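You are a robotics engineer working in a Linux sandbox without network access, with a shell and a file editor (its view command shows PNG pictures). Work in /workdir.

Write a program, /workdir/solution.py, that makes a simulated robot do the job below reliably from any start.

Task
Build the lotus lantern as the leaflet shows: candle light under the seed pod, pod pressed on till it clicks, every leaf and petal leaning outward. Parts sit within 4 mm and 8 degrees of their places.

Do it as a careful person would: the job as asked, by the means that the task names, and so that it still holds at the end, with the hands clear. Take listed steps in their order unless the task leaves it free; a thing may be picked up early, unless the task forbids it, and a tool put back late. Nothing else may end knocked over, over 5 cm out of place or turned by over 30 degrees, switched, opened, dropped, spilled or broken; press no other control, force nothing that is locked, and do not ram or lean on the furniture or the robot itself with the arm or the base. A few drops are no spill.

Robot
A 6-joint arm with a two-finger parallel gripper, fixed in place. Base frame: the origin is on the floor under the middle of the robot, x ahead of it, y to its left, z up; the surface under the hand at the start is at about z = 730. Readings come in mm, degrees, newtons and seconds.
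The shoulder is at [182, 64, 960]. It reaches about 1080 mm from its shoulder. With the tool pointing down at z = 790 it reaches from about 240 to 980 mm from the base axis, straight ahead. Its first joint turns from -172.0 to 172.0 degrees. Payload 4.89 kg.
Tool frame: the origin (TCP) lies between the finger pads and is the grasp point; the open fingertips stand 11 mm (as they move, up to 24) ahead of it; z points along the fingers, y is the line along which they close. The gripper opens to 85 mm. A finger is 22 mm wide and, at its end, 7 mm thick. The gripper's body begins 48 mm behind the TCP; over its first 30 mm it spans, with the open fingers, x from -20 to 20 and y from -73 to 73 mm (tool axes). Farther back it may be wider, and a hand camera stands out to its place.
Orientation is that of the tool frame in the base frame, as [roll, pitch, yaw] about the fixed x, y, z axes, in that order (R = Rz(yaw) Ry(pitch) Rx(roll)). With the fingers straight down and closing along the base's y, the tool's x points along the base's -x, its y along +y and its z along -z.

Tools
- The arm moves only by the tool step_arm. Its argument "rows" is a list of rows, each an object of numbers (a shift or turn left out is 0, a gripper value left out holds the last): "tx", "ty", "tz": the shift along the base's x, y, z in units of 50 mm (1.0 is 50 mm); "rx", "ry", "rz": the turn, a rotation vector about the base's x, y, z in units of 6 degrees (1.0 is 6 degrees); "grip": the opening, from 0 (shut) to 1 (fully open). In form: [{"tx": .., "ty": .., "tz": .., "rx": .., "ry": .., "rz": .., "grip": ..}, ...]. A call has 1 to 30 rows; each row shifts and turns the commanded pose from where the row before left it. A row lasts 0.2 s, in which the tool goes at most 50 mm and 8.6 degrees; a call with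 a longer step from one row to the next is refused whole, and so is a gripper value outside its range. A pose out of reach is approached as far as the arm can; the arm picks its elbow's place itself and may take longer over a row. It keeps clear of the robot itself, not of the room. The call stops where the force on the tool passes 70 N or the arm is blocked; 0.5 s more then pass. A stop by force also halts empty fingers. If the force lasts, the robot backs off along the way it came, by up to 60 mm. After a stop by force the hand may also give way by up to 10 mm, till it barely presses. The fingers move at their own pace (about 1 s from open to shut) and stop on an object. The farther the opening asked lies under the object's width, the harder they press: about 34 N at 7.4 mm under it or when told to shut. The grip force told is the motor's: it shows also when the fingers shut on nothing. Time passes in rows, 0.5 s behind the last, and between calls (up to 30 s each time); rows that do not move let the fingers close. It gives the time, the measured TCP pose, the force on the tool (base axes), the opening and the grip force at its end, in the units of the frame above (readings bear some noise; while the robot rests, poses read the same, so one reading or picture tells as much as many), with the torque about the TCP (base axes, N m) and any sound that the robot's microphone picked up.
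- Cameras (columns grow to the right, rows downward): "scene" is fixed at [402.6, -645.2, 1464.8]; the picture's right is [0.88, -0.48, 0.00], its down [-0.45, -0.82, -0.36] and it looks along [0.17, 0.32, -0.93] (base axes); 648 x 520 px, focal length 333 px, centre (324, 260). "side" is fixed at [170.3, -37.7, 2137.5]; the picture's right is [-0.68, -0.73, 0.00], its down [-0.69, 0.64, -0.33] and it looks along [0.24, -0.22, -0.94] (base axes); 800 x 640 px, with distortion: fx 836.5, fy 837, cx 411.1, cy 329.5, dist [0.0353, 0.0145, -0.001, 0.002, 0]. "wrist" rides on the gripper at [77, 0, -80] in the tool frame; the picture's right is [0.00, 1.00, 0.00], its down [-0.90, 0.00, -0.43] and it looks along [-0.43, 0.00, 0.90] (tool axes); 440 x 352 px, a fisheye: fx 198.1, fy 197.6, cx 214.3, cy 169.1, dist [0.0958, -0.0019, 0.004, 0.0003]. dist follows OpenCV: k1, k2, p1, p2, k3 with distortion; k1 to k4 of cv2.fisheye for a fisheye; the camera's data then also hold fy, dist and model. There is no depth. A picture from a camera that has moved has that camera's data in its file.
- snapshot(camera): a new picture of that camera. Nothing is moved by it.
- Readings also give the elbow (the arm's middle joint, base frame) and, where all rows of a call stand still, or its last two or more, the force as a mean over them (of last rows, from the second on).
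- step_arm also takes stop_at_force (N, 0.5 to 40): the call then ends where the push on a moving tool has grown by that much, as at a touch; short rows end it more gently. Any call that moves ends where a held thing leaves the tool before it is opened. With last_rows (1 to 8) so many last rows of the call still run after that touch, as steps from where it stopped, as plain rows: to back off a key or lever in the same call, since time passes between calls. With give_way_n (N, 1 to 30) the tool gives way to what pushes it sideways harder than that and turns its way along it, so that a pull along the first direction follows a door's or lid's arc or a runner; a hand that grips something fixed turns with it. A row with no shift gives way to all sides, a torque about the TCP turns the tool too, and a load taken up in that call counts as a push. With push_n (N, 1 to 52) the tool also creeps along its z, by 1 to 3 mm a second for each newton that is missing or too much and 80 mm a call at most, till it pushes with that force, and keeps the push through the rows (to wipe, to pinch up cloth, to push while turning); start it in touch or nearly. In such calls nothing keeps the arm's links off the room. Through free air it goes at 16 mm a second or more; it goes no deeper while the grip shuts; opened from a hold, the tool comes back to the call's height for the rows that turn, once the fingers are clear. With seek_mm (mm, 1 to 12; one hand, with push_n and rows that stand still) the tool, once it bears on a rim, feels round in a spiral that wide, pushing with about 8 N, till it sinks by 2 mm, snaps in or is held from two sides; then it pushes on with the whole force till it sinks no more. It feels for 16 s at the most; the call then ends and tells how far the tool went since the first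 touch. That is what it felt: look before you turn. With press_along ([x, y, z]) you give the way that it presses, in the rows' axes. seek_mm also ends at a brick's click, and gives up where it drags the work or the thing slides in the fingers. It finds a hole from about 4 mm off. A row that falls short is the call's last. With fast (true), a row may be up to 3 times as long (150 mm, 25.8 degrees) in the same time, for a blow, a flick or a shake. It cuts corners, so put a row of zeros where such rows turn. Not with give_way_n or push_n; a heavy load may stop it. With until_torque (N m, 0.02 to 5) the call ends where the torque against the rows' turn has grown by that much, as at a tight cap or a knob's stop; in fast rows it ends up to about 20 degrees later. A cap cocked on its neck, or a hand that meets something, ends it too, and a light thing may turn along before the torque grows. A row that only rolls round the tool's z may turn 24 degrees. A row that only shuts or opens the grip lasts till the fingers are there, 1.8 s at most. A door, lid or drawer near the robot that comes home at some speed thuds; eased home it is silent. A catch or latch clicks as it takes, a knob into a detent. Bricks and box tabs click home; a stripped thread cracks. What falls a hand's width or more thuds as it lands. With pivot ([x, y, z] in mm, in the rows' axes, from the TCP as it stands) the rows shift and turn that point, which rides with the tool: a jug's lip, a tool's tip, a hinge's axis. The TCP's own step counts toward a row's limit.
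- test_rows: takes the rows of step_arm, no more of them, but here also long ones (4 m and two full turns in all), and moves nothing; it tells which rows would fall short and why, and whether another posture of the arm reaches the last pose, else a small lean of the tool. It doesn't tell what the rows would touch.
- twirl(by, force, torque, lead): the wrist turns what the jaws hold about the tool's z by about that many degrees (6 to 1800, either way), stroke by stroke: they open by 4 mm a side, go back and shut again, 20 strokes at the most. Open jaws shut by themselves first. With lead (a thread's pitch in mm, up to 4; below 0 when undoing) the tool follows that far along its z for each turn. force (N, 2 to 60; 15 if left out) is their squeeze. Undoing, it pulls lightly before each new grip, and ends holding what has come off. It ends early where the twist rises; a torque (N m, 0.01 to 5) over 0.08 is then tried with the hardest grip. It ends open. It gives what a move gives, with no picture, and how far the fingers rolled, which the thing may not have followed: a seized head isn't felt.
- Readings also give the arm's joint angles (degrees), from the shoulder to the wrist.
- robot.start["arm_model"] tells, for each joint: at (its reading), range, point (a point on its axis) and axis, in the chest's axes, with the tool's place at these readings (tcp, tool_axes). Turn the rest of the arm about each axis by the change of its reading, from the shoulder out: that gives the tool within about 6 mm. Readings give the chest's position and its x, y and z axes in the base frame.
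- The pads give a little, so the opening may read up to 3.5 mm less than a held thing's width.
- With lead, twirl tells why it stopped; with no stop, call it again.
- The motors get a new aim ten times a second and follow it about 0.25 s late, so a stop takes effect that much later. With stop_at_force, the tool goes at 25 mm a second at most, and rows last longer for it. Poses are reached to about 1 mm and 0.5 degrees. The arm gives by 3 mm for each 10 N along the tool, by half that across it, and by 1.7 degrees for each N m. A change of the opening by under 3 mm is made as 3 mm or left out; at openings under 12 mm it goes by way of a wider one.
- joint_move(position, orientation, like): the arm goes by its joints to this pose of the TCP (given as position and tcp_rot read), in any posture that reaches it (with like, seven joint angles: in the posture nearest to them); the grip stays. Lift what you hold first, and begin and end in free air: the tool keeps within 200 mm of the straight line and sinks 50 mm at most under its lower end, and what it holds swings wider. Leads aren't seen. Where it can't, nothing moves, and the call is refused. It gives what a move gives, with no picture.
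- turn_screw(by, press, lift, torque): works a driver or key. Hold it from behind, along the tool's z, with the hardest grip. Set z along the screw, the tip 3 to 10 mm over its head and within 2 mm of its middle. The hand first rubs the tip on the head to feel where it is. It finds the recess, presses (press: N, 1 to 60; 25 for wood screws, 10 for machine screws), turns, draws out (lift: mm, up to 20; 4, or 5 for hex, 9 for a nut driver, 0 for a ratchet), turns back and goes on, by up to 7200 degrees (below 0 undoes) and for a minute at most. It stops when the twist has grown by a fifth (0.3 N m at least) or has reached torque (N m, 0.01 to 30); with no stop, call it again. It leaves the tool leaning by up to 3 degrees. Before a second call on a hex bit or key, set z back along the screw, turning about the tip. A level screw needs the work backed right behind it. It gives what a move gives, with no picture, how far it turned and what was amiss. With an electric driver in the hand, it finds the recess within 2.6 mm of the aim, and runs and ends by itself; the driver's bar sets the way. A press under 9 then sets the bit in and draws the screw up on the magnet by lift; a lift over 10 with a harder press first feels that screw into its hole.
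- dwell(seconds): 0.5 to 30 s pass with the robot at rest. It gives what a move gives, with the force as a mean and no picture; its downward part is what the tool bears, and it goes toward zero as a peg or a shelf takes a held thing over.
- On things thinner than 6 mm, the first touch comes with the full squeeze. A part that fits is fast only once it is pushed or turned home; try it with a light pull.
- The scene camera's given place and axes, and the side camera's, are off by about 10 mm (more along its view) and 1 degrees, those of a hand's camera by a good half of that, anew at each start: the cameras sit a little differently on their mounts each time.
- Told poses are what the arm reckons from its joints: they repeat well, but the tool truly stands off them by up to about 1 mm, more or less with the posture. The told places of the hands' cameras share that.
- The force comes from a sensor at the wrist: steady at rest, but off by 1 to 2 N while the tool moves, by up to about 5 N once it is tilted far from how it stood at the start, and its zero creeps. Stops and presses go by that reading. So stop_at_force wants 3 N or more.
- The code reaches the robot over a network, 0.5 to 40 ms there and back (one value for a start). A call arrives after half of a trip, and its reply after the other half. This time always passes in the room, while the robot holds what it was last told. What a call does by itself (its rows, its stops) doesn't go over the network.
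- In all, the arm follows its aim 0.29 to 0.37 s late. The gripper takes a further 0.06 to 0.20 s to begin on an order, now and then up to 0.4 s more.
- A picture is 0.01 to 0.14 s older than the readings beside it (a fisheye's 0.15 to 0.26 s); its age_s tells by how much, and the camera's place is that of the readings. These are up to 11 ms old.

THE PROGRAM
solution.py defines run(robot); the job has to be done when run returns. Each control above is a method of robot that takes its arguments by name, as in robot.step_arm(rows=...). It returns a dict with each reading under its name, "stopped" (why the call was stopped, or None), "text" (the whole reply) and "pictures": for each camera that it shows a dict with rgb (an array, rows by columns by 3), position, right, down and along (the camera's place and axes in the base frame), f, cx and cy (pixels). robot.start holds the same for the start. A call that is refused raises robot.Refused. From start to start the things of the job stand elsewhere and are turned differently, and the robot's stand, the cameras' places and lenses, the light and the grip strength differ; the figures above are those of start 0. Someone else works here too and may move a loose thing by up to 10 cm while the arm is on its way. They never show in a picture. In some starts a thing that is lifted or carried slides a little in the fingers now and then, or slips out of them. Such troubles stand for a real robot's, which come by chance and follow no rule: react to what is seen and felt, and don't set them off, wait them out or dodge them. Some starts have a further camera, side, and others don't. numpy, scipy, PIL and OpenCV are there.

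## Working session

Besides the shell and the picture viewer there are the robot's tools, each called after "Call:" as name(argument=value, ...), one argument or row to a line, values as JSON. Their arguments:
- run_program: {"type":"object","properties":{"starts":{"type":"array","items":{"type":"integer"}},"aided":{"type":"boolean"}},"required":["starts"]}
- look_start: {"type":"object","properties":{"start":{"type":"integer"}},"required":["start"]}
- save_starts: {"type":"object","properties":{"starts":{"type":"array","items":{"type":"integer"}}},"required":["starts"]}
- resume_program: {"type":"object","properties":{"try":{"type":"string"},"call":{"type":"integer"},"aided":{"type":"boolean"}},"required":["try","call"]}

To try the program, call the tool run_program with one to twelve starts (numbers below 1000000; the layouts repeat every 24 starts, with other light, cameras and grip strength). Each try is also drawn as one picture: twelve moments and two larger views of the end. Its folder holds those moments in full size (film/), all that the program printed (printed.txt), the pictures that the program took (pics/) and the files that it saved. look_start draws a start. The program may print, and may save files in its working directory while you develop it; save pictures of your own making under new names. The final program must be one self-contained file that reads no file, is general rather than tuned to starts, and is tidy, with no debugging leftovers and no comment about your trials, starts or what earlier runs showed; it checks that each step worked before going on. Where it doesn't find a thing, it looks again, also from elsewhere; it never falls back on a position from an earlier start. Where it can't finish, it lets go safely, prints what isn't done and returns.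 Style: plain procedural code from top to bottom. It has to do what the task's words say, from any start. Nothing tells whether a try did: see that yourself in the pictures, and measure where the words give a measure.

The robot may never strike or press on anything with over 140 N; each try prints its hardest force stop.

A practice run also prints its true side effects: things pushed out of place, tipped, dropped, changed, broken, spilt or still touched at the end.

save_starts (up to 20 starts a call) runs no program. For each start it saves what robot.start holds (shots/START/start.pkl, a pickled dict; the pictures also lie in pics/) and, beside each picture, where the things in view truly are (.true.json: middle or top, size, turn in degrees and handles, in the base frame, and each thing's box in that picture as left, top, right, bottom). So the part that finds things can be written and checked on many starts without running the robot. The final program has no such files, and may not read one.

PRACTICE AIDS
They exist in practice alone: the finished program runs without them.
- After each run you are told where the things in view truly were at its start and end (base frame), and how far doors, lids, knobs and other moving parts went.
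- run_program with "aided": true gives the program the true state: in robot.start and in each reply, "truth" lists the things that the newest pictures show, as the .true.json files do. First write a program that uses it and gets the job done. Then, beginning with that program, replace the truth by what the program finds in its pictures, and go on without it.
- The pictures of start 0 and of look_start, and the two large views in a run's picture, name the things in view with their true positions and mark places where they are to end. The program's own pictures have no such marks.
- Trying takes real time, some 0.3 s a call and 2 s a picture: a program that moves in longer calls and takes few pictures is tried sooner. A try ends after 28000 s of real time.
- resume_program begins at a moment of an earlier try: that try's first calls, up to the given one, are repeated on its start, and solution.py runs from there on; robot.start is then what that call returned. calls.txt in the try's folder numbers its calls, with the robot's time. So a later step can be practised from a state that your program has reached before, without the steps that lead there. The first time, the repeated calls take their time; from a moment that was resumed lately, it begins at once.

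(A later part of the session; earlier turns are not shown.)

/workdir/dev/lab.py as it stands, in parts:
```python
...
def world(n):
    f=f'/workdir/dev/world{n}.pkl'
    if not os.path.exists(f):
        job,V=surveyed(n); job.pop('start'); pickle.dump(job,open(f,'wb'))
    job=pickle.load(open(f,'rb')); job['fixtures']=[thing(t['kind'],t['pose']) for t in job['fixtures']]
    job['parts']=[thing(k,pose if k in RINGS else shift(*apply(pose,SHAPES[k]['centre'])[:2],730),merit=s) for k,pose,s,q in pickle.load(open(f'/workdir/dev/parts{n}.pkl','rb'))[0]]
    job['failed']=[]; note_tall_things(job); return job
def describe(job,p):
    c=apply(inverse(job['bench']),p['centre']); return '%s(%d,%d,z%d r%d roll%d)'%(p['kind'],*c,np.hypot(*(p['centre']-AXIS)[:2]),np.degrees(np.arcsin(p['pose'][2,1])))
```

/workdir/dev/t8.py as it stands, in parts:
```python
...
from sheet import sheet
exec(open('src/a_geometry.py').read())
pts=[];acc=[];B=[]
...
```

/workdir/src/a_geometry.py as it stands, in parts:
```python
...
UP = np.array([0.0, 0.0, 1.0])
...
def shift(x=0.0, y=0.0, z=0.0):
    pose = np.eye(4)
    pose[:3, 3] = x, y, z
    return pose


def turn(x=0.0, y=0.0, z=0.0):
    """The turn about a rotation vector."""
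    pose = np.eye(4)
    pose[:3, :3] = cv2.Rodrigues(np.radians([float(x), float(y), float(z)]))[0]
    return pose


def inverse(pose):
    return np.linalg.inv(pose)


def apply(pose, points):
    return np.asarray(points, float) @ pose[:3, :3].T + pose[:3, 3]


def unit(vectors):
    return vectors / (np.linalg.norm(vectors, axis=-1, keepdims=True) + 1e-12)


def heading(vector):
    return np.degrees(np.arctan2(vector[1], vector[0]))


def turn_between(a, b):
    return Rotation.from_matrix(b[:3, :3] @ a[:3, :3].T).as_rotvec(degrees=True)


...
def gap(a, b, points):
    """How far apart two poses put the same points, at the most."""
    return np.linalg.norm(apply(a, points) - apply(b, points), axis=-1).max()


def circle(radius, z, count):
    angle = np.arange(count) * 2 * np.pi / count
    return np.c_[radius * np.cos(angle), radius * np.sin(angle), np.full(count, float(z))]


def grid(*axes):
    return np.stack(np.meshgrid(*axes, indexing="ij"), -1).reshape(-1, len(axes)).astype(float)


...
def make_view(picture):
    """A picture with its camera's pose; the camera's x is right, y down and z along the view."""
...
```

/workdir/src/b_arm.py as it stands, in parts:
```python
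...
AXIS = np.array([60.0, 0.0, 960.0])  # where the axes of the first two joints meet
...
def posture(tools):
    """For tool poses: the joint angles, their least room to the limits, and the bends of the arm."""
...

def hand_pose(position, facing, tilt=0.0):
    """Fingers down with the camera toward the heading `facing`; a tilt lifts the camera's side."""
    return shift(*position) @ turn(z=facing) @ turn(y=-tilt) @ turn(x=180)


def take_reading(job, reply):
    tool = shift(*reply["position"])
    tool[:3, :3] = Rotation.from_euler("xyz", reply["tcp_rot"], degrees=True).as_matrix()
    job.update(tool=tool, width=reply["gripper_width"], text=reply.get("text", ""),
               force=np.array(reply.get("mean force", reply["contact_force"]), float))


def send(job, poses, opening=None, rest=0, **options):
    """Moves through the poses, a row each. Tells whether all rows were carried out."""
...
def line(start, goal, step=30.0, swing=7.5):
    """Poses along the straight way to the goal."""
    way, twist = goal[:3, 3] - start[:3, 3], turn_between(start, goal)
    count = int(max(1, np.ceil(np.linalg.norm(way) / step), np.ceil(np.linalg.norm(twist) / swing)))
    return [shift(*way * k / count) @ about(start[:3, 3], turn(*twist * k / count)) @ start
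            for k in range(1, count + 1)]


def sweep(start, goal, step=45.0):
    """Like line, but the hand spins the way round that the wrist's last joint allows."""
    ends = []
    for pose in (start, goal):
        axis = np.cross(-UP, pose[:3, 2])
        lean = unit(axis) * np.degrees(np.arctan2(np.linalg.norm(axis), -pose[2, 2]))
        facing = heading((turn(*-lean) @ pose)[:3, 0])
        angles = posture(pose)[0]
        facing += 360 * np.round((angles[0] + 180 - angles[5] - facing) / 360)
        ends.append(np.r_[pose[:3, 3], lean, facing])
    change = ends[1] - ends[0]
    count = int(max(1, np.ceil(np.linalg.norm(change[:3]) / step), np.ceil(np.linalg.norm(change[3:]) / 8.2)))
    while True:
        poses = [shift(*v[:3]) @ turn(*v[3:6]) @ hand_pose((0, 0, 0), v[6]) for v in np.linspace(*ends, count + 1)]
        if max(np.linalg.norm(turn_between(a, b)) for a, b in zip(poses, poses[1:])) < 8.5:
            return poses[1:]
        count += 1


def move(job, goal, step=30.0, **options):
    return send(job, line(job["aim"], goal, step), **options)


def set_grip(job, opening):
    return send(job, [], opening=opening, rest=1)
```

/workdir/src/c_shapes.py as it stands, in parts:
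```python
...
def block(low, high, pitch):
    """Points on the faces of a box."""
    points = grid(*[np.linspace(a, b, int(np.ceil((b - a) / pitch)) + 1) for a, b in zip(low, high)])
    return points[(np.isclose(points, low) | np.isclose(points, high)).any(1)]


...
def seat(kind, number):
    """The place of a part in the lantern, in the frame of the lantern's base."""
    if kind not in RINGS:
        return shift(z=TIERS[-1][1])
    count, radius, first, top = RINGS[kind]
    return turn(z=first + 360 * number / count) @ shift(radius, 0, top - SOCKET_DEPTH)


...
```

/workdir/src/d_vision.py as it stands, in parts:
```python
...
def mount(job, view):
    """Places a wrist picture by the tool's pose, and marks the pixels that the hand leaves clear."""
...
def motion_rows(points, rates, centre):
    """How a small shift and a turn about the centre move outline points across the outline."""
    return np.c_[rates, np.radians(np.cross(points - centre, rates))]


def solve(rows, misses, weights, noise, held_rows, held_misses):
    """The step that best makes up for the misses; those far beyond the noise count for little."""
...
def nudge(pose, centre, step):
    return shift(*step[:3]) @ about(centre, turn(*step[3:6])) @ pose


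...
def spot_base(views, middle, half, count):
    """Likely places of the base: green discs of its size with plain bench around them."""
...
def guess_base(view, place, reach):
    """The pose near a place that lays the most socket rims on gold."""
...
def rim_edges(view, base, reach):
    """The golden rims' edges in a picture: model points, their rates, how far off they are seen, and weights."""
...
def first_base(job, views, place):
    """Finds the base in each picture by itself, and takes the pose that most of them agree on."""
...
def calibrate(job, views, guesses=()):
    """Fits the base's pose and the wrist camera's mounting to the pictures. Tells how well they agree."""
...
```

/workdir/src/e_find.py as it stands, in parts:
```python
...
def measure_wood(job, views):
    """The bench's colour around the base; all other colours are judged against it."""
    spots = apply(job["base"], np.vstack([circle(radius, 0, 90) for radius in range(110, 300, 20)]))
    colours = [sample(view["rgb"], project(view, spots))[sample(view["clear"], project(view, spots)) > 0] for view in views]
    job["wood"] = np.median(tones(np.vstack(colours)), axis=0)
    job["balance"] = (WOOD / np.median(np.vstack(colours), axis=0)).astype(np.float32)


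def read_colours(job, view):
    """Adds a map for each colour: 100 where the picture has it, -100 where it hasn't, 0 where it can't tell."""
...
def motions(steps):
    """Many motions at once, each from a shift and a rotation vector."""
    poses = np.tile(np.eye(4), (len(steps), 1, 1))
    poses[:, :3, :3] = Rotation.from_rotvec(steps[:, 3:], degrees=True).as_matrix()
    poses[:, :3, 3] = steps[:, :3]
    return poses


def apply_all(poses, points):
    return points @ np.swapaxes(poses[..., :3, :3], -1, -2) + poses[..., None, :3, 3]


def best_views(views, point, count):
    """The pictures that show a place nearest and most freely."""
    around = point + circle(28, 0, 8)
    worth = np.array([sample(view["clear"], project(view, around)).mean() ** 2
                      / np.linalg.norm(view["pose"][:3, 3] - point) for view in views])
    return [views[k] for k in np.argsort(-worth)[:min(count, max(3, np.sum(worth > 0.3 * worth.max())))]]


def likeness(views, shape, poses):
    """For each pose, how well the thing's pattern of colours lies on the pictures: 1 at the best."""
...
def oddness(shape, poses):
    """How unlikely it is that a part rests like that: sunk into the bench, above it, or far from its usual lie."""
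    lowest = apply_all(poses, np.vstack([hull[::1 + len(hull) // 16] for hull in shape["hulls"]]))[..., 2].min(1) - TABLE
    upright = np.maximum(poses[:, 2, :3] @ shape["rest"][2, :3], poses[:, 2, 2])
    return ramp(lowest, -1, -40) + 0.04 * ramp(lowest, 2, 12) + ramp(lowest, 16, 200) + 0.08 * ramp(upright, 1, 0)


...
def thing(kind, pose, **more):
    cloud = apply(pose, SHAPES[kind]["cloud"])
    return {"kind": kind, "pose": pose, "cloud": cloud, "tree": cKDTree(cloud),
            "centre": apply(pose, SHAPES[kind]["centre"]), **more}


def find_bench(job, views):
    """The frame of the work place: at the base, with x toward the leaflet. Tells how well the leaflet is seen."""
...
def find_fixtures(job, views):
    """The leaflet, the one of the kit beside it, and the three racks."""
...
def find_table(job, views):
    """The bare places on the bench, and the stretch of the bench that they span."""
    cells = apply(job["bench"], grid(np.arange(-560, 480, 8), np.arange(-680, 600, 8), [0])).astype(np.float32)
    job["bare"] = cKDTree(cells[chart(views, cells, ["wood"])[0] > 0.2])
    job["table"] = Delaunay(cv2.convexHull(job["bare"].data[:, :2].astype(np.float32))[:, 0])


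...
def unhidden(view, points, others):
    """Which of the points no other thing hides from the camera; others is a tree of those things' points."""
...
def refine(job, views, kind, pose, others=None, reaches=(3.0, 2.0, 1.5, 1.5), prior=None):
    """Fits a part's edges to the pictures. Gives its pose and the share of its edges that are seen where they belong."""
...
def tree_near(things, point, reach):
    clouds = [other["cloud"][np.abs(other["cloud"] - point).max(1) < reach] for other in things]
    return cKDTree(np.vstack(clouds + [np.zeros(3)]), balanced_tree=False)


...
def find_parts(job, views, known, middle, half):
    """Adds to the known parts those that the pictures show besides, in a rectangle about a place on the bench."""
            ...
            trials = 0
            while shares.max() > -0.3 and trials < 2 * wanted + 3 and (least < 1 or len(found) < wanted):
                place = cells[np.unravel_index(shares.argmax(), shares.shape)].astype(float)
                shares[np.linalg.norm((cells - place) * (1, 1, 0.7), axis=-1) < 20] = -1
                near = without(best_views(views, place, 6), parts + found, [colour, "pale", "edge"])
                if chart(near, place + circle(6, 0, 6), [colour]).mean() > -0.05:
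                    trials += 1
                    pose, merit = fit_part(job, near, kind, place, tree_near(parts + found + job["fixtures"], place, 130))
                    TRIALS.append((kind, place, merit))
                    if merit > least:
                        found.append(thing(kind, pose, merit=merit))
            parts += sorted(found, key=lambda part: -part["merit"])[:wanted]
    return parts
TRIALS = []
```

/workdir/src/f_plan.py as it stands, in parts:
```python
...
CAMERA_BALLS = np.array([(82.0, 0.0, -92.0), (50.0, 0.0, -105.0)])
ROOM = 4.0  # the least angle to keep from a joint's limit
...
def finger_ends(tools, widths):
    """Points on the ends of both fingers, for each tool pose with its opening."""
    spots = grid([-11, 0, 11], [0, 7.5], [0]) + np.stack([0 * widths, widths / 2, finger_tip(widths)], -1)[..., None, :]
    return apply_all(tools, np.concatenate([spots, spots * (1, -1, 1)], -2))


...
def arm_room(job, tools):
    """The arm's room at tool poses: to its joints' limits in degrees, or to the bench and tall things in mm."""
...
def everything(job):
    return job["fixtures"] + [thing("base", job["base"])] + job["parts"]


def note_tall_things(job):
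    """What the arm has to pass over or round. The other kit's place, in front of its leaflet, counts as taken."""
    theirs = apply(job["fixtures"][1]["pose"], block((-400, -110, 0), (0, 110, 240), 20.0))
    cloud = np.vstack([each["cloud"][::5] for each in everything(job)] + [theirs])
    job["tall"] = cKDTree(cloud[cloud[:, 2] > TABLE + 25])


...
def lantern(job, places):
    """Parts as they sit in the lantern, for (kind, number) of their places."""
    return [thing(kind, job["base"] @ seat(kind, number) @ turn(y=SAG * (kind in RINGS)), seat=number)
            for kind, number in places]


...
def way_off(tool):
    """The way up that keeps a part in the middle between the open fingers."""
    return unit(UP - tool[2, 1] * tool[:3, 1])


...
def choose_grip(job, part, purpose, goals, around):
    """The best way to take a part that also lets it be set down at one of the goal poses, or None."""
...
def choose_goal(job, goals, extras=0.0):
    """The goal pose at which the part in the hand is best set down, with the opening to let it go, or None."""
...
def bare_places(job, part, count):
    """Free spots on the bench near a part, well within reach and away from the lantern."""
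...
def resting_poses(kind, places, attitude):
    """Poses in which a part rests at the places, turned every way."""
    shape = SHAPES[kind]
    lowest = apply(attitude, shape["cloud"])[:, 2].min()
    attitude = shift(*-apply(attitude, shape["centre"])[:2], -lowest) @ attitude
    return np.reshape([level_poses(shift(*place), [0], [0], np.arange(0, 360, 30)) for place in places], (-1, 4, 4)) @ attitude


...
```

```bash
cd /workdir && python3 - <<'E'
import re
p='src/b_arm.py'; s=open(p).read()
a=s.index('def sweep'); b=s.index('def move')
s=s[:a]+'''def sweep(start, goal, bow):
    """Poses along a way that bows to one side; the hand spins the way round that the wrist's last joint allows."""
    ends = []
    for pose in (start, goal):
        axis = np.cross(-UP, pose[:3, 2])
        lean = unit(axis) * np.degrees(np.arctan2(np.linalg.norm(axis), -pose[2, 2]))
        facing = heading((turn(*-lean) @ pose)[:3, 0])
        angles = posture(pose)[0]
        facing += 360 * np.round((angles[0] + 180 - angles[5] - facing) / 360)
        ends.append(np.r_[pose[:3, 3], lean, facing])
    change = ends[1] - ends[0]
    count = int(max(1, np.ceil(np.linalg.norm(change[:3]) * np.hypot(1, np.pi * bow) / 46),
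                    np.ceil(np.linalg.norm(change[3:]) / 8.2)))
    while True:
        values = np.linspace(*ends, count + 1)
        values[:, :3] += np.outer(bow * np.sin(np.linspace(0, np.pi, count + 1)), np.cross(UP, change[:3]))
        poses = [shift(*v[:3]) @ turn(*v[3:6]) @ turn(z=v[6]) @ turn(x=180) for v in values]
        if max(np.linalg.norm(turn_between(a, b)) for a, b in zip(poses, poses[1:])) < 8.5:
            return np.array(poses)
        count += 1


'''+s[b:]
a=s.index('def hand_pose'); b=s.index('def take_reading'); s=s[:a]+s[b:]
open(p,'w').write(s)

p='src/a_geometry.py'; s=open(p).read()
s=s.replace('''    return Rotation.from_matrix(b[:3, :3] @ a[:3, :3].T).as_rotvec(degrees=True)''','''    return np.degrees(cv2.Rodrigues(b[:3, :3] @ a[:3, :3].T)[0][:, 0])''')
open(p,'w').write(s)

p='src/e_find.py'; s=open(p).read()
s=s.replace("                    TRIALS.append((kind, place, merit))\n","").replace("TRIALS = []\n","")
open(p,'w').write(s)

p='src/f_plan.py'; s=open(p).read()
s=s.replace('''    theirs = apply(job["fixtures"][1]["pose"], block((-400, -110, 0), (0, 110, 240), 20.0))
    cloud = np.vstack([each["cloud"][::5] for each in everything(job)] + [theirs])
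''','''    theirs = [apply(other["pose"], block((-400, -110, 0), (0, 110, 240), 20.0)) for other in job["fixtures"][1:2]]
    cloud = np.vstack([each["cloud"][::5] for each in everything(job)] + theirs)
''')
open(p,'w').write(s)
E
cat > src/g_look.py <<'E'


# ---------------------------------------------------------------- getting about

HAND_BALLS = np.vstack([grid([0], [-47, -24, 0, 24, 47], [8, -14], [16]), grid([0], [-56, -20, 20, 56], [-40, -70], [24]),
                        (0, 0, -115, 56), np.r_[CAMERA_BALLS[0], 34]])
AIR = 14.0  # the least room for moves through the air
LOW_FLOOR, HIGH_FLOOR = TABLE + 48, TABLE + 112  # the hand keeps above these: when it knows the bench, and when not


def air_room(job, tools):
    """How far the hand and its load stay from everything at these tool poses."""
    balls = HAND_BALLS
    if job["load"]:
        cloud = apply(job["load"][1], SHAPES[job["load"][0]]["cloud"][::25])
        balls = np.vstack([balls, np.c_[cloud, np.full(len(cloud), 4.0)]])
    centres = apply_all(tools, balls[:, :3])
    away = np.minimum(job["tall"].query(centres, distance_upper_bound=75)[0], centres[..., 2] - job["floor"])
    return (away - balls[:, 3]).min(-1)


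def raised(pose, level):
    """The pose lifted to a level, and drawn toward the middle of the arm's range where it has to be."""
    pose = shift(z=max(level - pose[2, 3], 0)) @ pose
    outward = (posture(pose)[2][-1] - AXIS) * (1, 1, 0)
    for _ in range(12):
        if posture(pose)[1] < 1:
            pose = shift(*8 * np.sign(550 - np.linalg.norm(outward)) * unit(outward)) @ pose
    return pose


def route(job, goal):
    """A low and clear way to the goal: up, across and down. A load is kept over the bench and beside the lantern."""
    start, best = job["aim"], (np.inf, None)
    for rise in range(0, 361, 30):
        ends = [raised(pose, min(start[2, 3], goal[2, 3]) + rise) for pose in (start, goal)]
        for bow in (0, 0.2, -0.2, 0.45, -0.45):
            if rise + 100 * abs(bow) >= best[0]:
                break
            tools = sweep(*ends, bow)
            cost = rise + 100 * abs(bow) + 100 * max(AIR - air_room(job, tools).min(), 0)
            cost += 300 * max(1 - arm_room(job, tools).min(), 0)
            if job["load"]:
                cost += 20 * np.sum(np.linalg.norm(tools[:, :2, 3] - job["base"][:2, 3], axis=1) < 140)
                cost += 60 * np.sum(job["table"].find_simplex(tools[:, :2, 3]) < 0)
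            best = min(best, (cost, tools), key=lambda each: each[0])
    tools = best[1]
    up, down = line(start, tools[0], 40), line(tools[-1], goal, 35)
    return up * (not np.allclose(start, tools[0])) + list(tools[1:]) + down * (not np.allclose(goal, tools[-1]))


def travel(job, goal, opening=None):
    return send(job, route(job, goal), opening, rest=2)


# ---------------------------------------------------------------- looking

def look(job):
    """A wrist picture. The arm rests in free air for it, so its reading also corrects the reckoned aim."""
    aim, tool = job["aim"], job["tool"]
    job["aim"] = nudge(aim, aim[:3, 3], 0.4 * np.r_[(tool - aim)[:3, 3], turn_between(aim, tool)])
    view = make_view(job["robot"].snapshot(camera="wrist")["pictures"]["wrist"])
    view.update(tool=tool, width=job["width"])
    mount(job, view)
    return read_colours(job, view) if "wood" in job else view


def viewing_pose(job, point, direction, distance, facing):
    """A free pose from which the wrist camera sees a point from about that direction and distance."""
    spin, down, aside, farther, swerve = grid(np.arange(0, 360, 20), [2, 14, 24], [-22, 0, 22], [1, 1.15, 1.4, 1.7, 2.2],
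                                              [0, 0.3, -0.3, 0.7, 1.2]).T
    toward = unit(unit(direction) + np.outer(swerve, unit((AXIS - point) * (1, 1, 0))))
    level = motions(np.outer(spin + (facing or heading(job["aim"][:3, 0])), np.eye(6)[5])) @ turn(x=180)
    sight = unit(np.c_[-np.tan(np.radians(down)), np.tan(np.radians(aside)), np.ones(len(spin))])
    sight = np.einsum("nij,nj->ni", level[:, :3, :3], sight)
    lean = np.degrees(np.arccos(np.clip(-(sight * toward).sum(1), -1, 1)))
    steps = np.c_[point + toward * distance * farther[:, None], unit(np.cross(toward, sight)) * lean[:, None]]
    tools = motions(steps) @ level @ shift(*-job["eye"][:3, 3])
    angles, room, _ = posture(tools)
    costs = 6 * np.abs(swerve) + 6 * farther + (lean / 30) ** 2 + 99 * (room < ROOM + 3)
    if facing is None:
        costs += np.abs(angles[:, 5] - posture(job["aim"])[0][5]) / 70 + np.hypot(down - 14, aside) / 60
    else:
        costs += np.minimum(spin, 360 - spin) / 25 + np.hypot(down - 14, aside) / 15
    order = np.argsort(costs)
    for chunk in np.split(order, [20, 100, 400, 1200]):
        free = (arm_room(job, tools[chunk]) > ROOM + 3) & (air_room(job, tools[chunk]) > AIR)
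        if free.any():
            return tools[chunk[free.argmax()]]
    return job["aim"]


def look_at(job, point, direction, distance, facing=None):
    travel(job, viewing_pose(job, point, direction, distance, facing), None if job["load"] else 85)
    return look(job)


def look_around(job, point, count, slant, distance):
    """Pictures of a point from several sides."""
    sides = apply(turn(z=heading((job["aim"] @ job["eye"])[:3, 3] - point)), circle(slant, 1, count))
    return [look_at(job, point, side, distance) for side in sides]


def find_base(job):
    """Finds the base and fits the wrist camera's mounting to it. Gives the far and the near pictures, or None."""
    told = job["eye"]
    first = [make_view(picture) for name, picture in job["robot"].start["pictures"].items() if name != "side"]
    for place in 2 * spot_base(first, job["tool"][:3, 3], 900, 3):
        facing, job["eye"] = heading(AXIS - place), told
        far = [look_at(job, place, apply(turn(z=facing), (0.25, 0, 1)), 435, facing)]
        place = spot_base(far, place, 240, 1)[0]
        for side in (-150, 150):
            far.append(look_at(job, place + apply(turn(z=facing), (0, side, 0)), apply(turn(z=facing), (0.25, 0, 1)), 435, facing))
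        near = [look_at(job, place + 45 * UP, apply(turn(z=facing), (x, y, 1)), 205, facing + spin - 15)
                for spin, x, y in ((-120, 0, 0), (-40, 0, 0.4), (0, 0.45, 0), (40, 0, -0.4), (120, 0, 0))]
        if calibrate(job, near, first_base(job, near, place)) > 0.4:
            measure_wood(job, near)
            return [[read_colours(job, mount(job, view)) for view in views] for views in (far, near)]
    return None


def look_over_bench(job, stagger=0.0):
    """Pictures of the whole work place, from above anything that may stand there."""
    job["floor"], bench = HIGH_FLOOR, job["bench"]
    rows = (-200, (-330, -110, 110, 330)), (-30, (360, 180, -180, -360)), (130, (-330, -110, 110, 330))
    views = [look_at(job, apply(bench, (x - stagger, y - stagger, 0)), UP - 0.25 * bench[:3, 0], 300, heading(-bench[:3, 0]))
             for x, ys in rows for y in ys]
    job["floor"] = LOW_FLOOR
    return views


def get_bearings(job):
    """Finds the base, the leaflets, the racks and the parts. Tells whether the base is there."""
    found = find_base(job)
    if not found:
        return False
    far, near = found
    find_bench(job, far)
    note_tall_things(job)
    views = near + look_over_bench(job)
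    calibrate(job, [view for view in far + views if unit((view["pose"] - job["base"])[:3, 3])[2] > 0.68])
    for view in far + views:
        mount(job, view)
    find_fixtures(job, far + views)
    find_table(job, far + views)
    update_parts(job, views, apply(job["bench"], (-30, -40, 0)), (370, 500))
    return True


def loose_parts(job):
    return [part for part in job["parts"] if "seat" not in part]


def second_look(job, views, part, **options):
    """The part as fitted to new pictures, with its merit there."""
    others = tree_near([each for each in everything(job) if each is not part], part["centre"], 130)
    pose, quality = refine(job, views, part["kind"], part["pose"], others, **options)
    return thing(part["kind"], pose, quality=quality, merit=quality + likeness(views, SHAPES[part["kind"]], pose[None])[0])


def update_parts(job, views, middle, half):
    """Brings the list of parts up to date for a rectangle about a place on the bench."""
    sure, doubted = [], []
    for part in job["parts"]:
        offset = np.abs((part["centre"] - middle) @ job["bench"][:3, :2])
        if "seat" in part or (offset > np.subtract(half, 45)).any():
            sure.append(part)
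            continue
        near = best_views(views, part["centre"], 6)
        seen = second_look(job, near, part)
        if seen["merit"] - oddness(SHAPES[part["kind"]], seen["pose"][None])[0] > 1.1:
            sure.append(seen)
        elif offset.max() > 20 and likeness(near, SHAPES[part["kind"]], part["pose"][None])[0] > 0.1:
            doubted.append(part)
    job["parts"] = find_parts(job, views, sure, middle, half)
    for part in doubted:
        same = [other["centre"] for other in job["parts"] if other["kind"] == part["kind"]]
        if len(same) < COUNTS[part["kind"]] and all(np.linalg.norm(part["centre"] - centre) > 30 for centre in same):
            job["parts"].append(part)
    note_tall_things(job)


def inspect(job, point):
    update_parts(job, look_around(job, point, 3, 0.42, 180), point, (160, 160))
    job["inspected"] = point


def survey(job, stagger):
    update_parts(job, look_over_bench(job, stagger), apply(job["bench"], (-40, -60, 0)), (460, 620))


def set_base(job, base):
    """Notes the base's pose; the parts that sit in it go with it."""
    seated = [(part["kind"], part["seat"]) for part in job["parts"] if "seat" in part]
    job["base"] = base if base[:3, 0] @ job["base"][:3, 0] > 0 else base @ turn(z=180)
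    job["parts"] = loose_parts(job) + lantern(job, seated)
    note_tall_things(job)


def track_base(job, views):
    """Fits the base's place and turn to the socket rims that still show. Tells whether it is seen there."""
    base, held, moved = job["base"], np.diag([1, 1, 999, 999, 999, 2.0]), np.zeros(6)
    load = [thing(job["load"][0], job["tool"] @ job["load"][1])] if job["load"] else []
    others = tree_near(job["parts"] + load, base[:3, 3] + 80 * UP, 190)
    shown = np.concatenate([unhidden(view, apply(base, SOCKET_EDGES[0]), others) for view in views])
    for reach in (3.0, 2.0, 1.5, 1.5):
        points, rates, misses, weights = (np.concatenate(each) for each in zip(*[rim_edges(view, base, reach) for view in views]))
        step = solve(motion_rows(points, rates, base[:3, 3]), misses, weights * shown, 0.3 * reach, held, -held @ moved)
        base, moved = nudge(base, base[:3, 3], step), moved + step
    quality = np.sum(weights * shown * (np.abs(misses) < 0.7)) / max(shown.sum(), 30)
    if quality > 0.3:
        set_base(job, base)
    return quality > 0.3


def find_base_again(job):
    views, base = look_around(job, job["base"][:3, 3] + 45 * UP, 3, 0.25, 240), job["base"]
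    if track_base(job, views):
        return True
    for view in views:
        set_base(job, guess_base(view, base[:3, 3], 105))
        if track_base(job, views):
            return True
        set_base(job, base)
    return False


def see_load(job, view):
    """Fits the held part's pose in the hand to a picture. Tells whether it is seen there."""
    (kind, held), tool = job["load"], view["tool"]
    shape = SHAPES[kind]
    axes = np.kron(np.eye(2), tool[:3, :3].T)
    fits = [refine(job, [view], kind, tool @ held, prior=np.diag([1.2, 2, 1.2, 0.6, 0.3, 0.6]) @ axes)]
    if fits[0][1] < 0.7:
        pivot = shift(*apply(held, shape["grip"]))
        steps = grid(np.arange(-9, 10, 3), [0], np.arange(-4, 9, 4), [-12, 0, 12], np.arange(-40, 41, 8), [-12, 0, 12])
        poses = tool @ pivot @ motions(steps) @ inverse(pivot) @ held
        scores = likeness([view], shape, poses) - 0.002 * np.linalg.norm(steps * (3, 3, 5, 1, 1, 1), axis=1)
        fits += [refine(job, [view], kind, pose, reaches=(5.0, 4.0, 3.0, 2.0, 1.5, 1.5),
                        prior=np.diag([0.6, 2, 0.6, 0.3, 0.2, 0.3]) @ axes) for pose in poses[np.argsort(-scores)[:6]]]
    pose, quality = max(fits, key=lambda fit: fit[1] - 0.006 * gap(fit[0], tool @ held, shape["hulls"][-1]))
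    if quality > 0.4:
        job["load"] = kind, inverse(tool) @ pose
    return quality > 0.4
E
cat > src/h_work.py <<'E'


# ---------------------------------------------------------------- handling parts

HOVER = 55.0
GUARD = 7.0  # a push that ends a careful move
RING_DEPTH = 10.0  # how far the candle goes into the base's middle ring, and the pod over it
SEARCH = [(0, 0), (0, 0), (2.2, 0), (-2.2, 0), (0, 2.2), (0, -2.2), (4.2, 0), (-4.2, 0), (2.2, 2.2), (-2.2, -2.2),
          (2.2, -2.2), (-2.2, 2.2)]


def holding(job):
    return job["width"] > 3


def lower(job, goal, slow):
    """Moves to the goal, carefully for the last stretch. Tells whether it got there."""
    way = (job["aim"] - goal)[:3, 3]
    if np.linalg.norm(way) > slow and not move(job, shift(*slow * unit(way)) @ goal, 14):
        return False
    return move(job, goal, 2.5, stop_at_force=GUARD) or np.linalg.norm((job["tool"] - goal)[:3, 3]) < 2.5


def let_go(job, opening):
    """Opens the fingers and draws them away from the part."""
    set_grip(job, opening)
    job["load"], way = None, way_off(job["aim"])
    clear = shift(*20 * way) @ job["aim"]
    send(job, line(job["aim"], clear, 5) + line(clear, shift(*(HOVER - 20) * way) @ clear, 14), rest=2)


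def take(job, part, plan):
    """Picks a part up. Tells whether the hand holds it in a known way."""
    if not travel(job, shift(*HOVER * way_off(plan["tool"])) @ plan["tool"], plan["opening"]):
        return False
    seen = second_look(job, [look(job)], part, prior=np.diag([1.5, 1.5, 30, 30, 30, 1]))
    if seen["quality"] < 0.3:
        return False
    tool = shift(*seen["centre"] - part["centre"]) @ plan["tool"]
    if lower(job, tool, 16):
        set_grip(job, 0)
        if abs(job["width"] - plan["width"]) < (3.5 if plan["purpose"] == "fit" else 0.25 * plan["width"]):
            job["load"] = part["kind"], inverse(job["tool"]) @ tool @ plan["held"]
            if move(job, shift(z=18) @ tool, 3, stop_at_force=GUARD + 3) and move(job, shift(z=HOVER) @ tool, 14, rest=2):
                if holding(job) and see_load(job, look(job)):
                    job["parts"] = [other for other in job["parts"] if other is not part]
                    note_tall_things(job)
                    return True
            if holding(job):
                lower(job, shift(z=2) @ tool, 40)
    let_go(job, plan["opening"])
    return False


def handy_poses(job, part):
    """Poses on the bare bench to lay a part down in, and how unhandy each is for fitting it afterward."""
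    kind, shape = part["kind"], SHAPES[part["kind"]]
    places = bare_places(job, part, 4)
    poses = resting_poses(kind, places, shape["rest"])
    if kind not in RINGS:
        lying = resting_poses(kind, places, turn(y=88))
        return np.vstack([poses, lying]), np.repeat([0.0, 9.0], len(poses))
    grips = [shift(*shape["grip"]) @ grip @ shift(z=-18) for grip in (turn(y=168), turn(y=142) @ turn(z=180))]
    return poses, sum(3.0 * (arm_room(job, poses @ grip) < ROOM + 1) for grip in grips)


def put_down(job):
    """Lays the held part on a free spot of the bench."""
    kind, held = job["load"]
    goals, extras = handy_poses(job, thing(kind, job["tool"] @ held))
    choice = choose_goal(job, goals, extras)
    goal, opening = (goals[choice[0]], choice[1]) if choice else (job["origin"], job["width"] + 10)
    if travel(job, shift(z=HOVER) @ goal @ inverse(held)):
        known = see_load(job, look(job))
        pose = job["aim"] @ job["load"][1]
        lowest = min(apply(pose, SHAPES[kind]["cloud"])[:, 2].min(), finger_ends(job["aim"], np.array(job["width"]))[:, 2].min())
        lower(job, shift(z=apply(goal, SHAPES[kind]["cloud"])[:, 2].min() + 1.0 - lowest) @ job["aim"], 10 if known else 50)
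    if holding(job):
        job["parts"].append(thing(kind, job["tool"] @ job["load"][1]))
        note_tall_things(job)
    let_go(job, opening)


def seat_poses(job, kind):
    """The free places for a kind of part in the lantern: their numbers and poses."""
    taken = [part.get("seat") for part in job["parts"] if part["kind"] == kind]
    spins = [0] if kind in RINGS else range(0, 360, 30)
    free = [(number, spin) for number in range(COUNTS[kind]) if number not in taken for spin in spins]
    return [number for number, _ in free], np.array([job["base"] @ seat(kind, number) @ turn(z=spin) for number, spin in free])


def press_home(job, kind, home, depth):
    """Feels the held part down into its place, step by step. Tells whether it went all the way."""
    move(job, shift(z=depth + 2.5) @ home, 4, rest=3)
    zero, height, aside, clicked = job["force"], depth + 2.0, np.zeros(2), False
    while height > -14 and holding(job):
        left, push = job["tool"][2, 3] - home[2, 3], job["force"] - zero
        if left > depth - 4:
            if push[2] > 3.0:
                return False
        elif clicked or push[2] > (30 if kind == "pod" else 5 if left < 1.5 else 12):
            move(job, shift(z=max(push[2] - 2, 0) / 3.5) @ job["aim"])
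            return clicked or (left < 3.5 and kind != "pod")
        elif left < -5:
            return False
        height -= 2.6 if 4 < left < depth - 4 and push[2] < 4 else 1.3
        aside += 0.08 * np.clip(push[:2], -6, 6) * (np.abs(push[:2]) > 1.5)
        move(job, shift(*aside, height) @ home, rest=2)
        clicked = kind == "pod" and ("snap" in job["text"] or "click" in job["text"])
    return False


def insert(job, goal):
    """Brings the held part to its place, looking before each try. Tells whether it is home."""
    kind, place = job["load"][0], inverse(job["base"]) @ goal
    depth = SOCKET_DEPTH if kind in RINGS else RING_DEPTH

    def tool_at(height, x=0.0, y=0.0):
        return shift(z=height) @ job["base"] @ place @ shift(x, y) @ inverse(job["load"][1])

    for _ in range(3):
        if not travel(job, tool_at(HOVER)):
            return False
        view = look(job)
        if not see_load(job, view):
            return False
        if track_base(job, [view]):
            break
        if not find_base_again(job):
            return False
    for x, y in SEARCH:
        over = tool_at(depth + 7)
        if arm_room(job, over) < 0 or not move(job, over, 10, rest=2):
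            return False
        view = look(job)
        see_load(job, view)
        track_base(job, [view])
        if press_home(job, kind, tool_at(0, x, y), depth):
            return True
        if not holding(job):
            return False
        move(job, shift(z=over[2, 3] - job["aim"][2, 3]) @ job["aim"], 4)
    return False


def sits_right(job, seen, number):
    """Whether a part as seen is within the allowed distance and angle of its place."""
    off = inverse(job["base"] @ seat(seen["kind"], number)) @ seen["pose"]
    return np.linalg.norm(apply(off, 7 * UP) - 7 * UP) < 3.5 and off[2, 2] > np.cos(np.radians(7.5))


def fit_load(job):
    """Puts the held part in a free place of the lantern, or else back on the bench. Tells whether it is in."""
    kind = job["load"][0]
    numbers, goals = seat_poses(job, kind)
    # The places in line with the arm are the hardest to get at, so they are filled first.
    choice = choose_goal(job, goals, 2 - 2 * (goals[:, :3, 0] @ unit((job["base"][:3, 3] - AXIS) * (1, 1, 0))) ** 4)
    if choice and insert(job, goals[choice[0]]):
        let_go(job, choice[1])
        job["parts"] += lantern(job, [(kind, numbers[choice[0]])])
        note_tall_things(job)
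        return True
    if choice:
        move(job, shift(z=40) @ job["aim"], 8)
    if holding(job):
        put_down(job)
    job["load"] = None
    return False


def check_lantern(job):
    """Looks the lantern over; parts that aren't seen in their places count as loose again. Tells whether all are right."""
    middle = job["base"][:3, 3] + 60 * UP
    views = look_around(job, middle, 5, 0.6, 230)
    if not track_base(job, views):
        find_base_again(job)
    parts = []
    for part in job["parts"]:
        if "seat" not in part or part["kind"] == "candle":
            parts.append(part)
            continue
        seen = second_look(job, views, part)
        if seen["quality"] > 0.3:
            parts.append(part if sits_right(job, seen, part["seat"]) else seen)
    right = sum("seat" in part for part in parts) == sum("seat" in part for part in job["parts"])
    job["parts"] = parts
    if not right:
        update_parts(job, views, middle, (240, 240))
    return right


# ---------------------------------------------------------------- the job

def in_the_way(job, part):
    """Whether a loose part lies where the finished lantern would cover it or keep the hand from it."""
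    if "in the way" not in part:
        away = np.linalg.norm(part["cloud"][:, :2] - job["base"][:2, 3], axis=1).min()
        part["in the way"] = away < 135
        if 135 <= away < 230:
            around = everything(job)[:6] + lantern(job, [(kind, k) for kind in RINGS for k in range(COUNTS[kind])])
            plan = choose_grip(job, part, "carry", handy_poses(job, part)[0], around)
            part["in the way"] = not plan or plan["cost"] > 6
    return part["in the way"]


def next_task(job, kind):
    """The part to handle next and the way to take it, or None."""
    loose = sorted(loose_parts(job), key=lambda part: np.linalg.norm(part["centre"] - job["tool"][:3, 3]))
    clutter = [part for part in loose if kind in RINGS and in_the_way(job, part)]
    for group in (clutter, [part for part in loose if part["kind"] == kind]):
        blockers = [other for part in group for other in loose if 0 < np.linalg.norm(other["centre"] - part["centre"]) < 90]
        for part in group + blockers:
            plan = None
            if part["kind"] == kind and all(other is part for other in clutter if group is clutter):
                plan = choose_grip(job, part, "fit", seat_poses(job, kind)[1], everything(job))
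            plan = plan or choose_grip(job, part, "carry", handy_poses(job, part)[0], everything(job))
            if plan:
                return part, plan
    return None


def do_task(job, part, plan):
    """Takes a part and fits it or lays it ready; unless it went into the lantern, looks where it ended."""
    job["origin"], job["inspected"] = part["pose"], None
    if not take(job, part, plan):
        job["failed"].append(plan["tool"])
        inspect(job, part["centre"])
        return
    if plan["purpose"] == "carry":
        put_down(job)
    elif fit_load(job):
        return
    inspect(job, np.r_[apply(job["tool"], 20 * UP)[:2], TABLE + 10])


def build(job):
    """Works through the leaflet's steps. Gives the kind of part at which it got stuck, or None."""
    checked, surveys = [], 0
    for _ in range(220):
        todo = [kind for kind in COUNTS if seat_poses(job, kind)[0] or (kind != "candle" and kind not in checked)]
        if not todo:
            return None
        kind = todo[0]
        if not seat_poses(job, kind)[0]:
            checked += [kind] * check_lantern(job)
            continue
        task = next_task(job, kind)
        if task is None:
            surveys += 1
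            if surveys > 5:
                break
            survey(job, 60 * (surveys % 3))
        elif job["inspected"] is None or np.linalg.norm(task[0]["centre"] - job["inspected"]) > 60:
            inspect(job, task[0]["centre"])
        else:
            do_task(job, *task)
    return kind


def run(robot):
    job = {"robot": robot, "load": None, "fixtures": [], "parts": [], "failed": [], "inspected": None,
           "floor": HIGH_FLOOR, "tall": cKDTree(np.zeros((1, 3)))}
    take_reading(job, robot.start)
    job["aim"] = job["tool"]
    job["eye"] = inverse(job["tool"]) @ make_view(robot.start["pictures"]["wrist"])["pose"]
    if not get_bearings(job):
        print("Not done: the lantern's base wasn't found.")
    elif build(job):
        missing = {kind: len(set(seat_poses(job, kind)[0])) for kind in COUNTS}
        print("Not done. Parts still to be fitted:", ", ".join(f"{count} {kind}" for kind, count in missing.items() if count))
    else:
        print("The lantern is built.")
E
cat > dev/hooks.py <<'E'


# ======== DEV HOOKS
import os, pickle, time, sys, traceback
np.set_printoptions(precision=1, suppress=True, linewidth=200); cv2.setNumThreads(1)
OUT = open('out.txt', 'w'); D = {'call': 0, 'time': 0, 'depth': 0, 'job': None}; REC = open('rec.pkl', 'wb')
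def say(*a): print('%4d %4.0f' % (D['call'], D['time']), ' ' * D['depth'], *a, file=OUT, flush=True)
def rec(tag, **k):
    job = D['job']
    pickle.dump(dict(k, tag=tag, call=D['call'], parts=[(p['kind'], p['pose'], p.get('seat')) for p in job['parts']], fixtures=[(p['kind'], p['pose']) for p in job['fixtures']],
                     **{n: job.get(n) for n in ('base', 'eye', 'bench', 'load', 'tool', 'aim', 'width', 'wood', 'balance', 'failed', 'floor', 'inspected')}), REC); REC.flush()
class Spy:
    def __init__(s, r): s.r = r; s.start = r.start; s.Refused = r.Refused
    def __getattr__(s, n):
        def f(**k):
            D['call'] += 1; r = getattr(s.r, n)(**k); D['time'] = r.get('time_s', D['time'])
            h = [l for l in r['text'].split('\n') if 'heard' in l or 'out of reach' in l]
            if r.get('stopped') or h: say('!!', (r.get('stopped') or '')[:110], [x[:100] for x in h], r.get('contact_force'), r.get('gripper_width'))
            if n == 'snapshot' and r.get('truth'): D['truth'] = r['truth']
            return r
        return f
def desc(p):
    job = D['job']; c = apply(inverse(job['bench']), p['centre'])
    return '%s(%d,%d,z%d r%d t%d)' % (p['kind'], *c, np.hypot(*(p['centre'] - AXIS)[:2]), np.degrees(np.arccos(np.clip(p['pose'][2, 2], -1, 1))))
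def pdesc(pl):
    if 'held' not in pl: return pl['purpose']
    g = inverse(pl['held']); return '%s c%.1f w%.0f o%.0f lean%d t%d%s' % (pl['purpose'], pl['cost'], pl['width'], pl['opening'], np.degrees(np.arccos(-pl['tool'][2, 2])), np.degrees(np.arctan2(g[0, 2], -g[2, 2])), 'T' * int(g[0, 0] > 0))
def hook(name, before=None, after=None, indent=0):
    f = globals()[name]
    def g(*a, **k):
        loc = {}
        def tr(frame, ev, arg):
            if frame.f_code is not f.__code__: return None
            loc['frame'] = frame; sys.settrace(None)
        m = before(*a, **k) if before else None
        D['depth'] += indent; sys.settrace(tr)
        r = f(*a, **k)
        D['depth'] -= indent
        if after: after(r, dict(loc.pop('frame').f_locals), m)
        return r
    globals()[name] = g
def setjob(job, reply): D['job'] = job
hook('take_reading', setjob)
def a_look(r, l, m): r['call'] = D['call']; rec('look')
hook('look', None, a_look)
hook('calibrate', None, lambda r, l, m: say('calibrate %.2f' % r, D['job']['base'][:3, 3]))
hook('find_table', None, lambda r, l, m: rec('table', bare=D['job']['bare'].data))
def a_upd(r, l, m):
    P = D['job']['parts']; new = [p for p in P if not any(p is q for q in l['sure'] + l['doubted'])]
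    gone = [p for p in m if not any(q['kind'] == p['kind'] and np.linalg.norm(q['centre'] - p['centre']) < 6 for q in P)]
    if new or gone or len(P) < 20: say('parts', len(P), 'new', ['%s %.2f' % (desc(p), p['merit']) for p in new if len(new) < 9 or p['merit'] < 1.1], 'gone', [desc(p) for p in gone], 'doubted', len(l['doubted']))
    rec('update', views=[v['call'] for v in l['views']], middle=l['middle'], half=l['half'])
hook('update_parts', lambda job, *a, **k: list(job['parts']), a_upd)
def b_task(job, part, plan): say('TASK', desc(part), pdesc(plan), 'm%.2f' % part.get('merit', 0), 'cpu%d' % time.process_time()); rec('task', part=(part['kind'], part['pose']), plan=plan)
hook('do_task', b_task, None, 1)
hook('take', None, lambda r, l, m: say('take', r, 'q%.2f' % l['seen']['quality'] if 'seen' in l else '', l['seen']['centre'] - l['part']['centre'] if 'seen' in l else '', 'w', D.get('w')))
hook('set_grip', None, lambda r, l, m: D.update(w=D['job']['width']) if l['opening'] == 0 else None)
def a_see(r, l, m):
    d = inverse(m) @ D['job']['load'][1]; rec('load', prior=m)
    say(' load q%.2f/%.2f' % (l['fits'][0][1], l['quality']), d[:3, 3], turn_between(np.eye(4), d))
hook('see_load', lambda job, v: job['load'][1], a_see)
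hook('track_base', None, lambda r, l, m: say(' base q%.2f n%d' % (l['quality'], l['shown'].sum()), l['moved'][[0, 1, 5]]))
def b_press(job, kind, home, depth): D['press'] = (home, [])
def a_press(r, l, m): say('press', r, ' '.join('%.1f:%.0f' % (z, f[2] - l['zero'][2]) for z, f in D.pop('press')[1][1:]), 'aside', l['aside'])
hook('press_home', b_press, a_press)
hook('send', None, lambda r, l, m: D['press'][1].append((D['job']['tool'][2, 3] - D['press'][0][2, 3], D['job']['force'])) if 'press' in D else None)
hook('route', None, lambda r, l, m: say('ROUTE cost %.0f air %.0f arm %.0f' % (l['best'][0], air_room(D['job'], l['tools']).min(), arm_room(D['job'], l['tools']).min())) if l['best'][0] > 500 else None)
hook('fit_load', None, lambda r, l, m: say('FIT', r, l['kind'], l['choice'] and (l['numbers'][l['choice'][0]], round(float(l['choice'][1]), 1))))
hook('put_down', None, lambda r, l, m: say('PUT', l['choice'] and (float(l['extras'][l['choice'][0]]), round(float(l['choice'][1]), 1)), desc(thing(l['kind'], l['goal']))))
def a_sits(r, l, m): D.setdefault('sits', []).append('%s%d q%.2f d%.1f a%.0f%s' % (l['seen']['kind'][:2], l['number'], l['seen']['quality'], np.linalg.norm(apply(l['off'], 7 * UP) - 7 * UP), np.degrees(np.arccos(min(1, l['off'][2, 2]))), '' if r else ' BAD'))
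hook('sits_right', None, a_sits)
hook('check_lantern', None, lambda r, l, m: (say('CHECK', r, ' | '.join(D.pop('sits', []))), rec('check', views=[v['call'] for v in l['views']])))
hook('survey', lambda job, s: (say('SURVEY', [desc(p) for p in loose_parts(job)]), rec('survey')))
hook('find_base_again', None, lambda r, l, m: say('BASE AGAIN', r))
_run = run
def run(robot):
    try: _run(Spy(robot))
    except Exception: say(traceback.format_exc()); print('CRASH')
    say('END cpu%d' % time.process_time())
E
cat > dev/make.sh <<'E'
#!/bin/bash
cd /workdir; cat src/*.py > solution.py; [ "$1" = final ] || cat dev/hooks.py "$@" >> solution.py; python3 -m py_compile solution.py && wc -l solution.py
E
chmod +x dev/make.sh; dev/make.sh
cat > dev/t24.py <<'E'
from lab import *
# dry run of the looking moves against a perfect arm
class R:
    def step_arm(s,rows,**k):
        for r in rows: assert np.linalg.norm([r['tx'],r['ty'],r['tz']])<=1 and np.linalg.norm([r['rx'],r['ry'],r['rz']])*6<=8.6
        s.n+=len(rows); a=job['aim']; return dict(position=a[:3,3],tcp_rot=Rotation.from_matrix(a[:3,:3]).as_euler('xyz',degrees=True),gripper_width=85,text='',stopped=None,contact_force=[0,0,0])
def look(job): return job['tool']
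for n in (0,1,10):
    job=world(n); r=R(); r.n=0; job.update(robot=r,load=None,floor=LOW_FLOOR,aim=job['tool']); t=time.time()
    look_over_bench(job); print(n,r.n,'%.1f'%(time.time()-t))
    for p in job['parts'][::2]:
        r.n=0; t=time.time(); T=look_around(job,p['centre'],3,.42,180); C=[(x@job['eye'])[:3,3]-p['centre'] for x in T]
        print('  ',describe(job,p),r.n,'%.2f'%(time.time()-t),[int(np.linalg.norm(c)) for c in C],[int(np.degrees(np.arccos(unit(C[i])@unit(C[i-1])))) for i in range(3)],[int(np.degrees(np.arccos(-x[2,2]))) for x in T])
    t=time.time(); print([describe(job,p) for p in job['parts'] if in_the_way(job,p)],time.time()-t)
    for k in COUNTS: t=time.time(); p,pl=next_task(job,k); print(k,describe(job,p),pl['purpose'],'%.1f'%(time.time()-t))
E
python3 dev/t24.py
```

```text
1661 solution.pyTraceback (most recent call last):
  File "/workdir/dev/t24.py", line 10, in <module>
    look_over_bench(job); print(n,r.n,'%.1f'%(time.time()-t))
    ~~~~~~~~~~~~~~~^^^^^
  File "/workdir/src/g_look.py", line 126, in look_over_bench
    views = [look_at(job, apply(bench, (x - stagger, y - stagger, 0)), UP - 0.25 * bench[:3, 0], 300, heading(-bench[:3, 0]))
             ~~~~~~~^^^^^^^^^^^^^^^^^^^^^^^^^^^^^^^^^^^^^^^^^^^^^^^^^^^^^^^^^^^^^^^^^^^^^^^^^^^^^^^^^^^^^^^^^^^^^^^^^^^^^^^^^
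  File "/workdir/src/g_look.py", line 95, in look_at
    return look(job)
  File "/workdir/src/g_look.py", line 62, in look
    view = make_view(job["robot"].snapshot(camera="wrist")["pictures"]["wrist"])
                     ^^^^^^^^^^^^^^^^^^^^^
AttributeError: 'R' object has no attribute 'snapshot'
```

```bash
cd /workdir && sed -i "s/^def look(job): return job\['tool'\]/import lab; lab.look=lambda job: job['tool']/" dev/t24.py && python3 dev/t24.py
```

```text
0 95 0.5
   candle(-156,76,z13 r485 roll0) 23 0.13 [179, 179, 179] [39, 39, 39] [8, 13, 9]
   green(-180,-356,z12 r788 roll0) 25 0.14 [179, 179, 179] [39, 39, 39] [1, 14, 4]
   green(202,-279,z13 r984 roll1) 25 0.15 [179, 179, 206] [39, 25, 26] [16, 8, 24]
   pink(-112,123,z8 r502 roll1) 23 0.14 [179, 206, 179] [39, 39, 39] [9, 14, 4]
   pink(149,140,z12 r744 roll0) 27 0.16 [179, 179, 179] [39, 39, 39] [6, 12, 8]
   pink(-226,292,z8 r346 roll0) 38 0.16 [179, 179, 179] [39, 39, 39] [11, 3, 4]
   pink(62,308,z14 r633 roll3) 23 0.14 [179, 179, 179] [39, 39, 39] [9, 9, 9]
   white(93,-357,z5 r954 roll2) 50 0.14 [179, 179, 179] [22, 39, 30] [12, 12, 15]
   white(-237,-101,z6 r544 roll-1) 28 0.11 [179, 179, 179] [39, 39, 39] [3, 3, 15]
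   white(97,-24,z13 r755 roll-31) 33 0.12 [179, 179, 179] [39, 39, 39] [9, 3, 7]
['pink(-112,123,z8 r502 roll1)', 'pink(-65,158,z23 r533 roll-25)', 'white(134,-21,z6 r787 roll2)', 'white(97,-24,z13 r755 roll-31)'] 1.9381537437438965
candle candle(-156,76,z13 r485 roll0) fit 0.3
pod pod(83,364,z29 r655 roll0) fit 0.2
green white(134,-21,z6 r787 roll2) carry 0.2
pink white(134,-21,z6 r787 roll2) carry 0.2
white white(134,-21,z6 r787 roll2) carry 0.2
1 94 0.4
   candle(-140,357,z13 r442 roll0) 26 0.11 [179, 179, 179] [39, 39, 39] [9, 4, 3]
   green(-223,-44,z13 r509 roll0) 25 0.11 [179, 179, 179] [39, 39, 39] [6, 3, 7]
   green(-70,-427,z13 r904 roll0) 29 0.10 [179, 179, 179] [39, 39, 39] [14, 6, 10]
   pink(55,165,z19 r654 roll2) 25 0.10 [179, 179, 179] [39, 39, 39] [0, 9, 10]
   pink(-79,135,z11 r534 roll-18) 19 0.10 [179, 179, 179] [39, 39, 39] [9, 7, 3]
   pink(-92,264,z63 r491 roll0) 16 0.10 [179, 179, 179] [39, 39, 39] [4, 8, 13]
   pink(187,352,z9 r769 roll0) 35 0.12 [179, 179, 179] [39, 39, 39] [5, 1, 9]
   white(120,-56,z5 r795 roll1) 24 0.14 [179, 206, 179] [39, 39, 39] [2, 24, 13]
   white(42,-352,z7 r916 roll0) 18 0.13 [179, 206, 179] [28, 39, 23] [1, 24, 11]
   white(-170,13,z6 r511 roll0) 31 0.14 [179, 179, 179] [39, 39, 39] [12, 4, 3]
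['pink(55,165,z19 r654 roll2)', 'pink(-79,135,z11 r534 roll-18)', 'white(120,-56,z5 r795 roll1)', 'white(161,64,z5 r785 roll1)', 'white(-170,13,z6 r511 roll0)'] 2.379307270050049
candle candle(-140,357,z13 r442 roll0) fit 0.3
pod pod(36,342,z29 r618 roll0) fit 0.2
green white(-170,13,z6 r511 roll0) carry 0.6
pink white(-170,13,z6 r511 roll0) carry 0.6
white white(-170,13,z6 r511 roll0) carry 0.5
10 94 0.5
   candle(117,348,z13 r736 roll0) 32 0.12 [179, 179, 179] [39, 39, 39] [8, 2, 10]
   green(-99,-261,z35 r787 roll0) 33 0.13 [179, 179, 179] [39, 39, 39] [13, 24, 4]
   green(76,-410,z13 r1015 roll0) 24 0.12 [206, 206, 179] [27, 23, 39] [23, 25, 23]
   pink(118,133,z10 r762 roll-15) 31 0.12 [179, 179, 179] [39, 39, 39] [22, 13, 2]
   pink(-184,82,z8 r500 roll0) 24 0.13 [179, 179, 179] [39, 39, 39] [10, 1, 3]
   pink(-72,211,z22 r559 roll-15) 17 0.10 [179, 179, 179] [39, 39, 39] [12, 9, 7]
   pink(51,264,z64 r674 roll0) 16 0.13 [179, 179, 179] [39, 39, 39] [24, 8, 11]
   white(121,-72,z5 r842 roll-4) 36 0.14 [179, 179, 179] [39, 39, 39] [8, 1, 3]
   white(-216,-231,z5 r690 roll-1) 32 0.12 [179, 179, 179] [39, 39, 39] [9, 6, 4]
   white(-219,-54,z6 r554 roll0) 24 0.11 [179, 179, 179] [39, 39, 39] [7, 13, 4]
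['pink(-6,204,z22 r625 roll-16)', 'white(121,-72,z5 r842 roll-4)', 'white(18,-147,z14 r796 roll-13)', 'white(131,4,z6 r818 roll3)'] 3.178276300430298
candle candle(117,348,z13 r736 roll0) fit 0.4
pod pod(174,347,z29 r793 roll0) fit 0.2
green white(18,-147,z14 r796 roll-13) carry 0.4
pink white(18,-147,z14 r796 roll-13) carry 0.4
white white(18,-147,z14 r796 roll-13) carry 0.4
```

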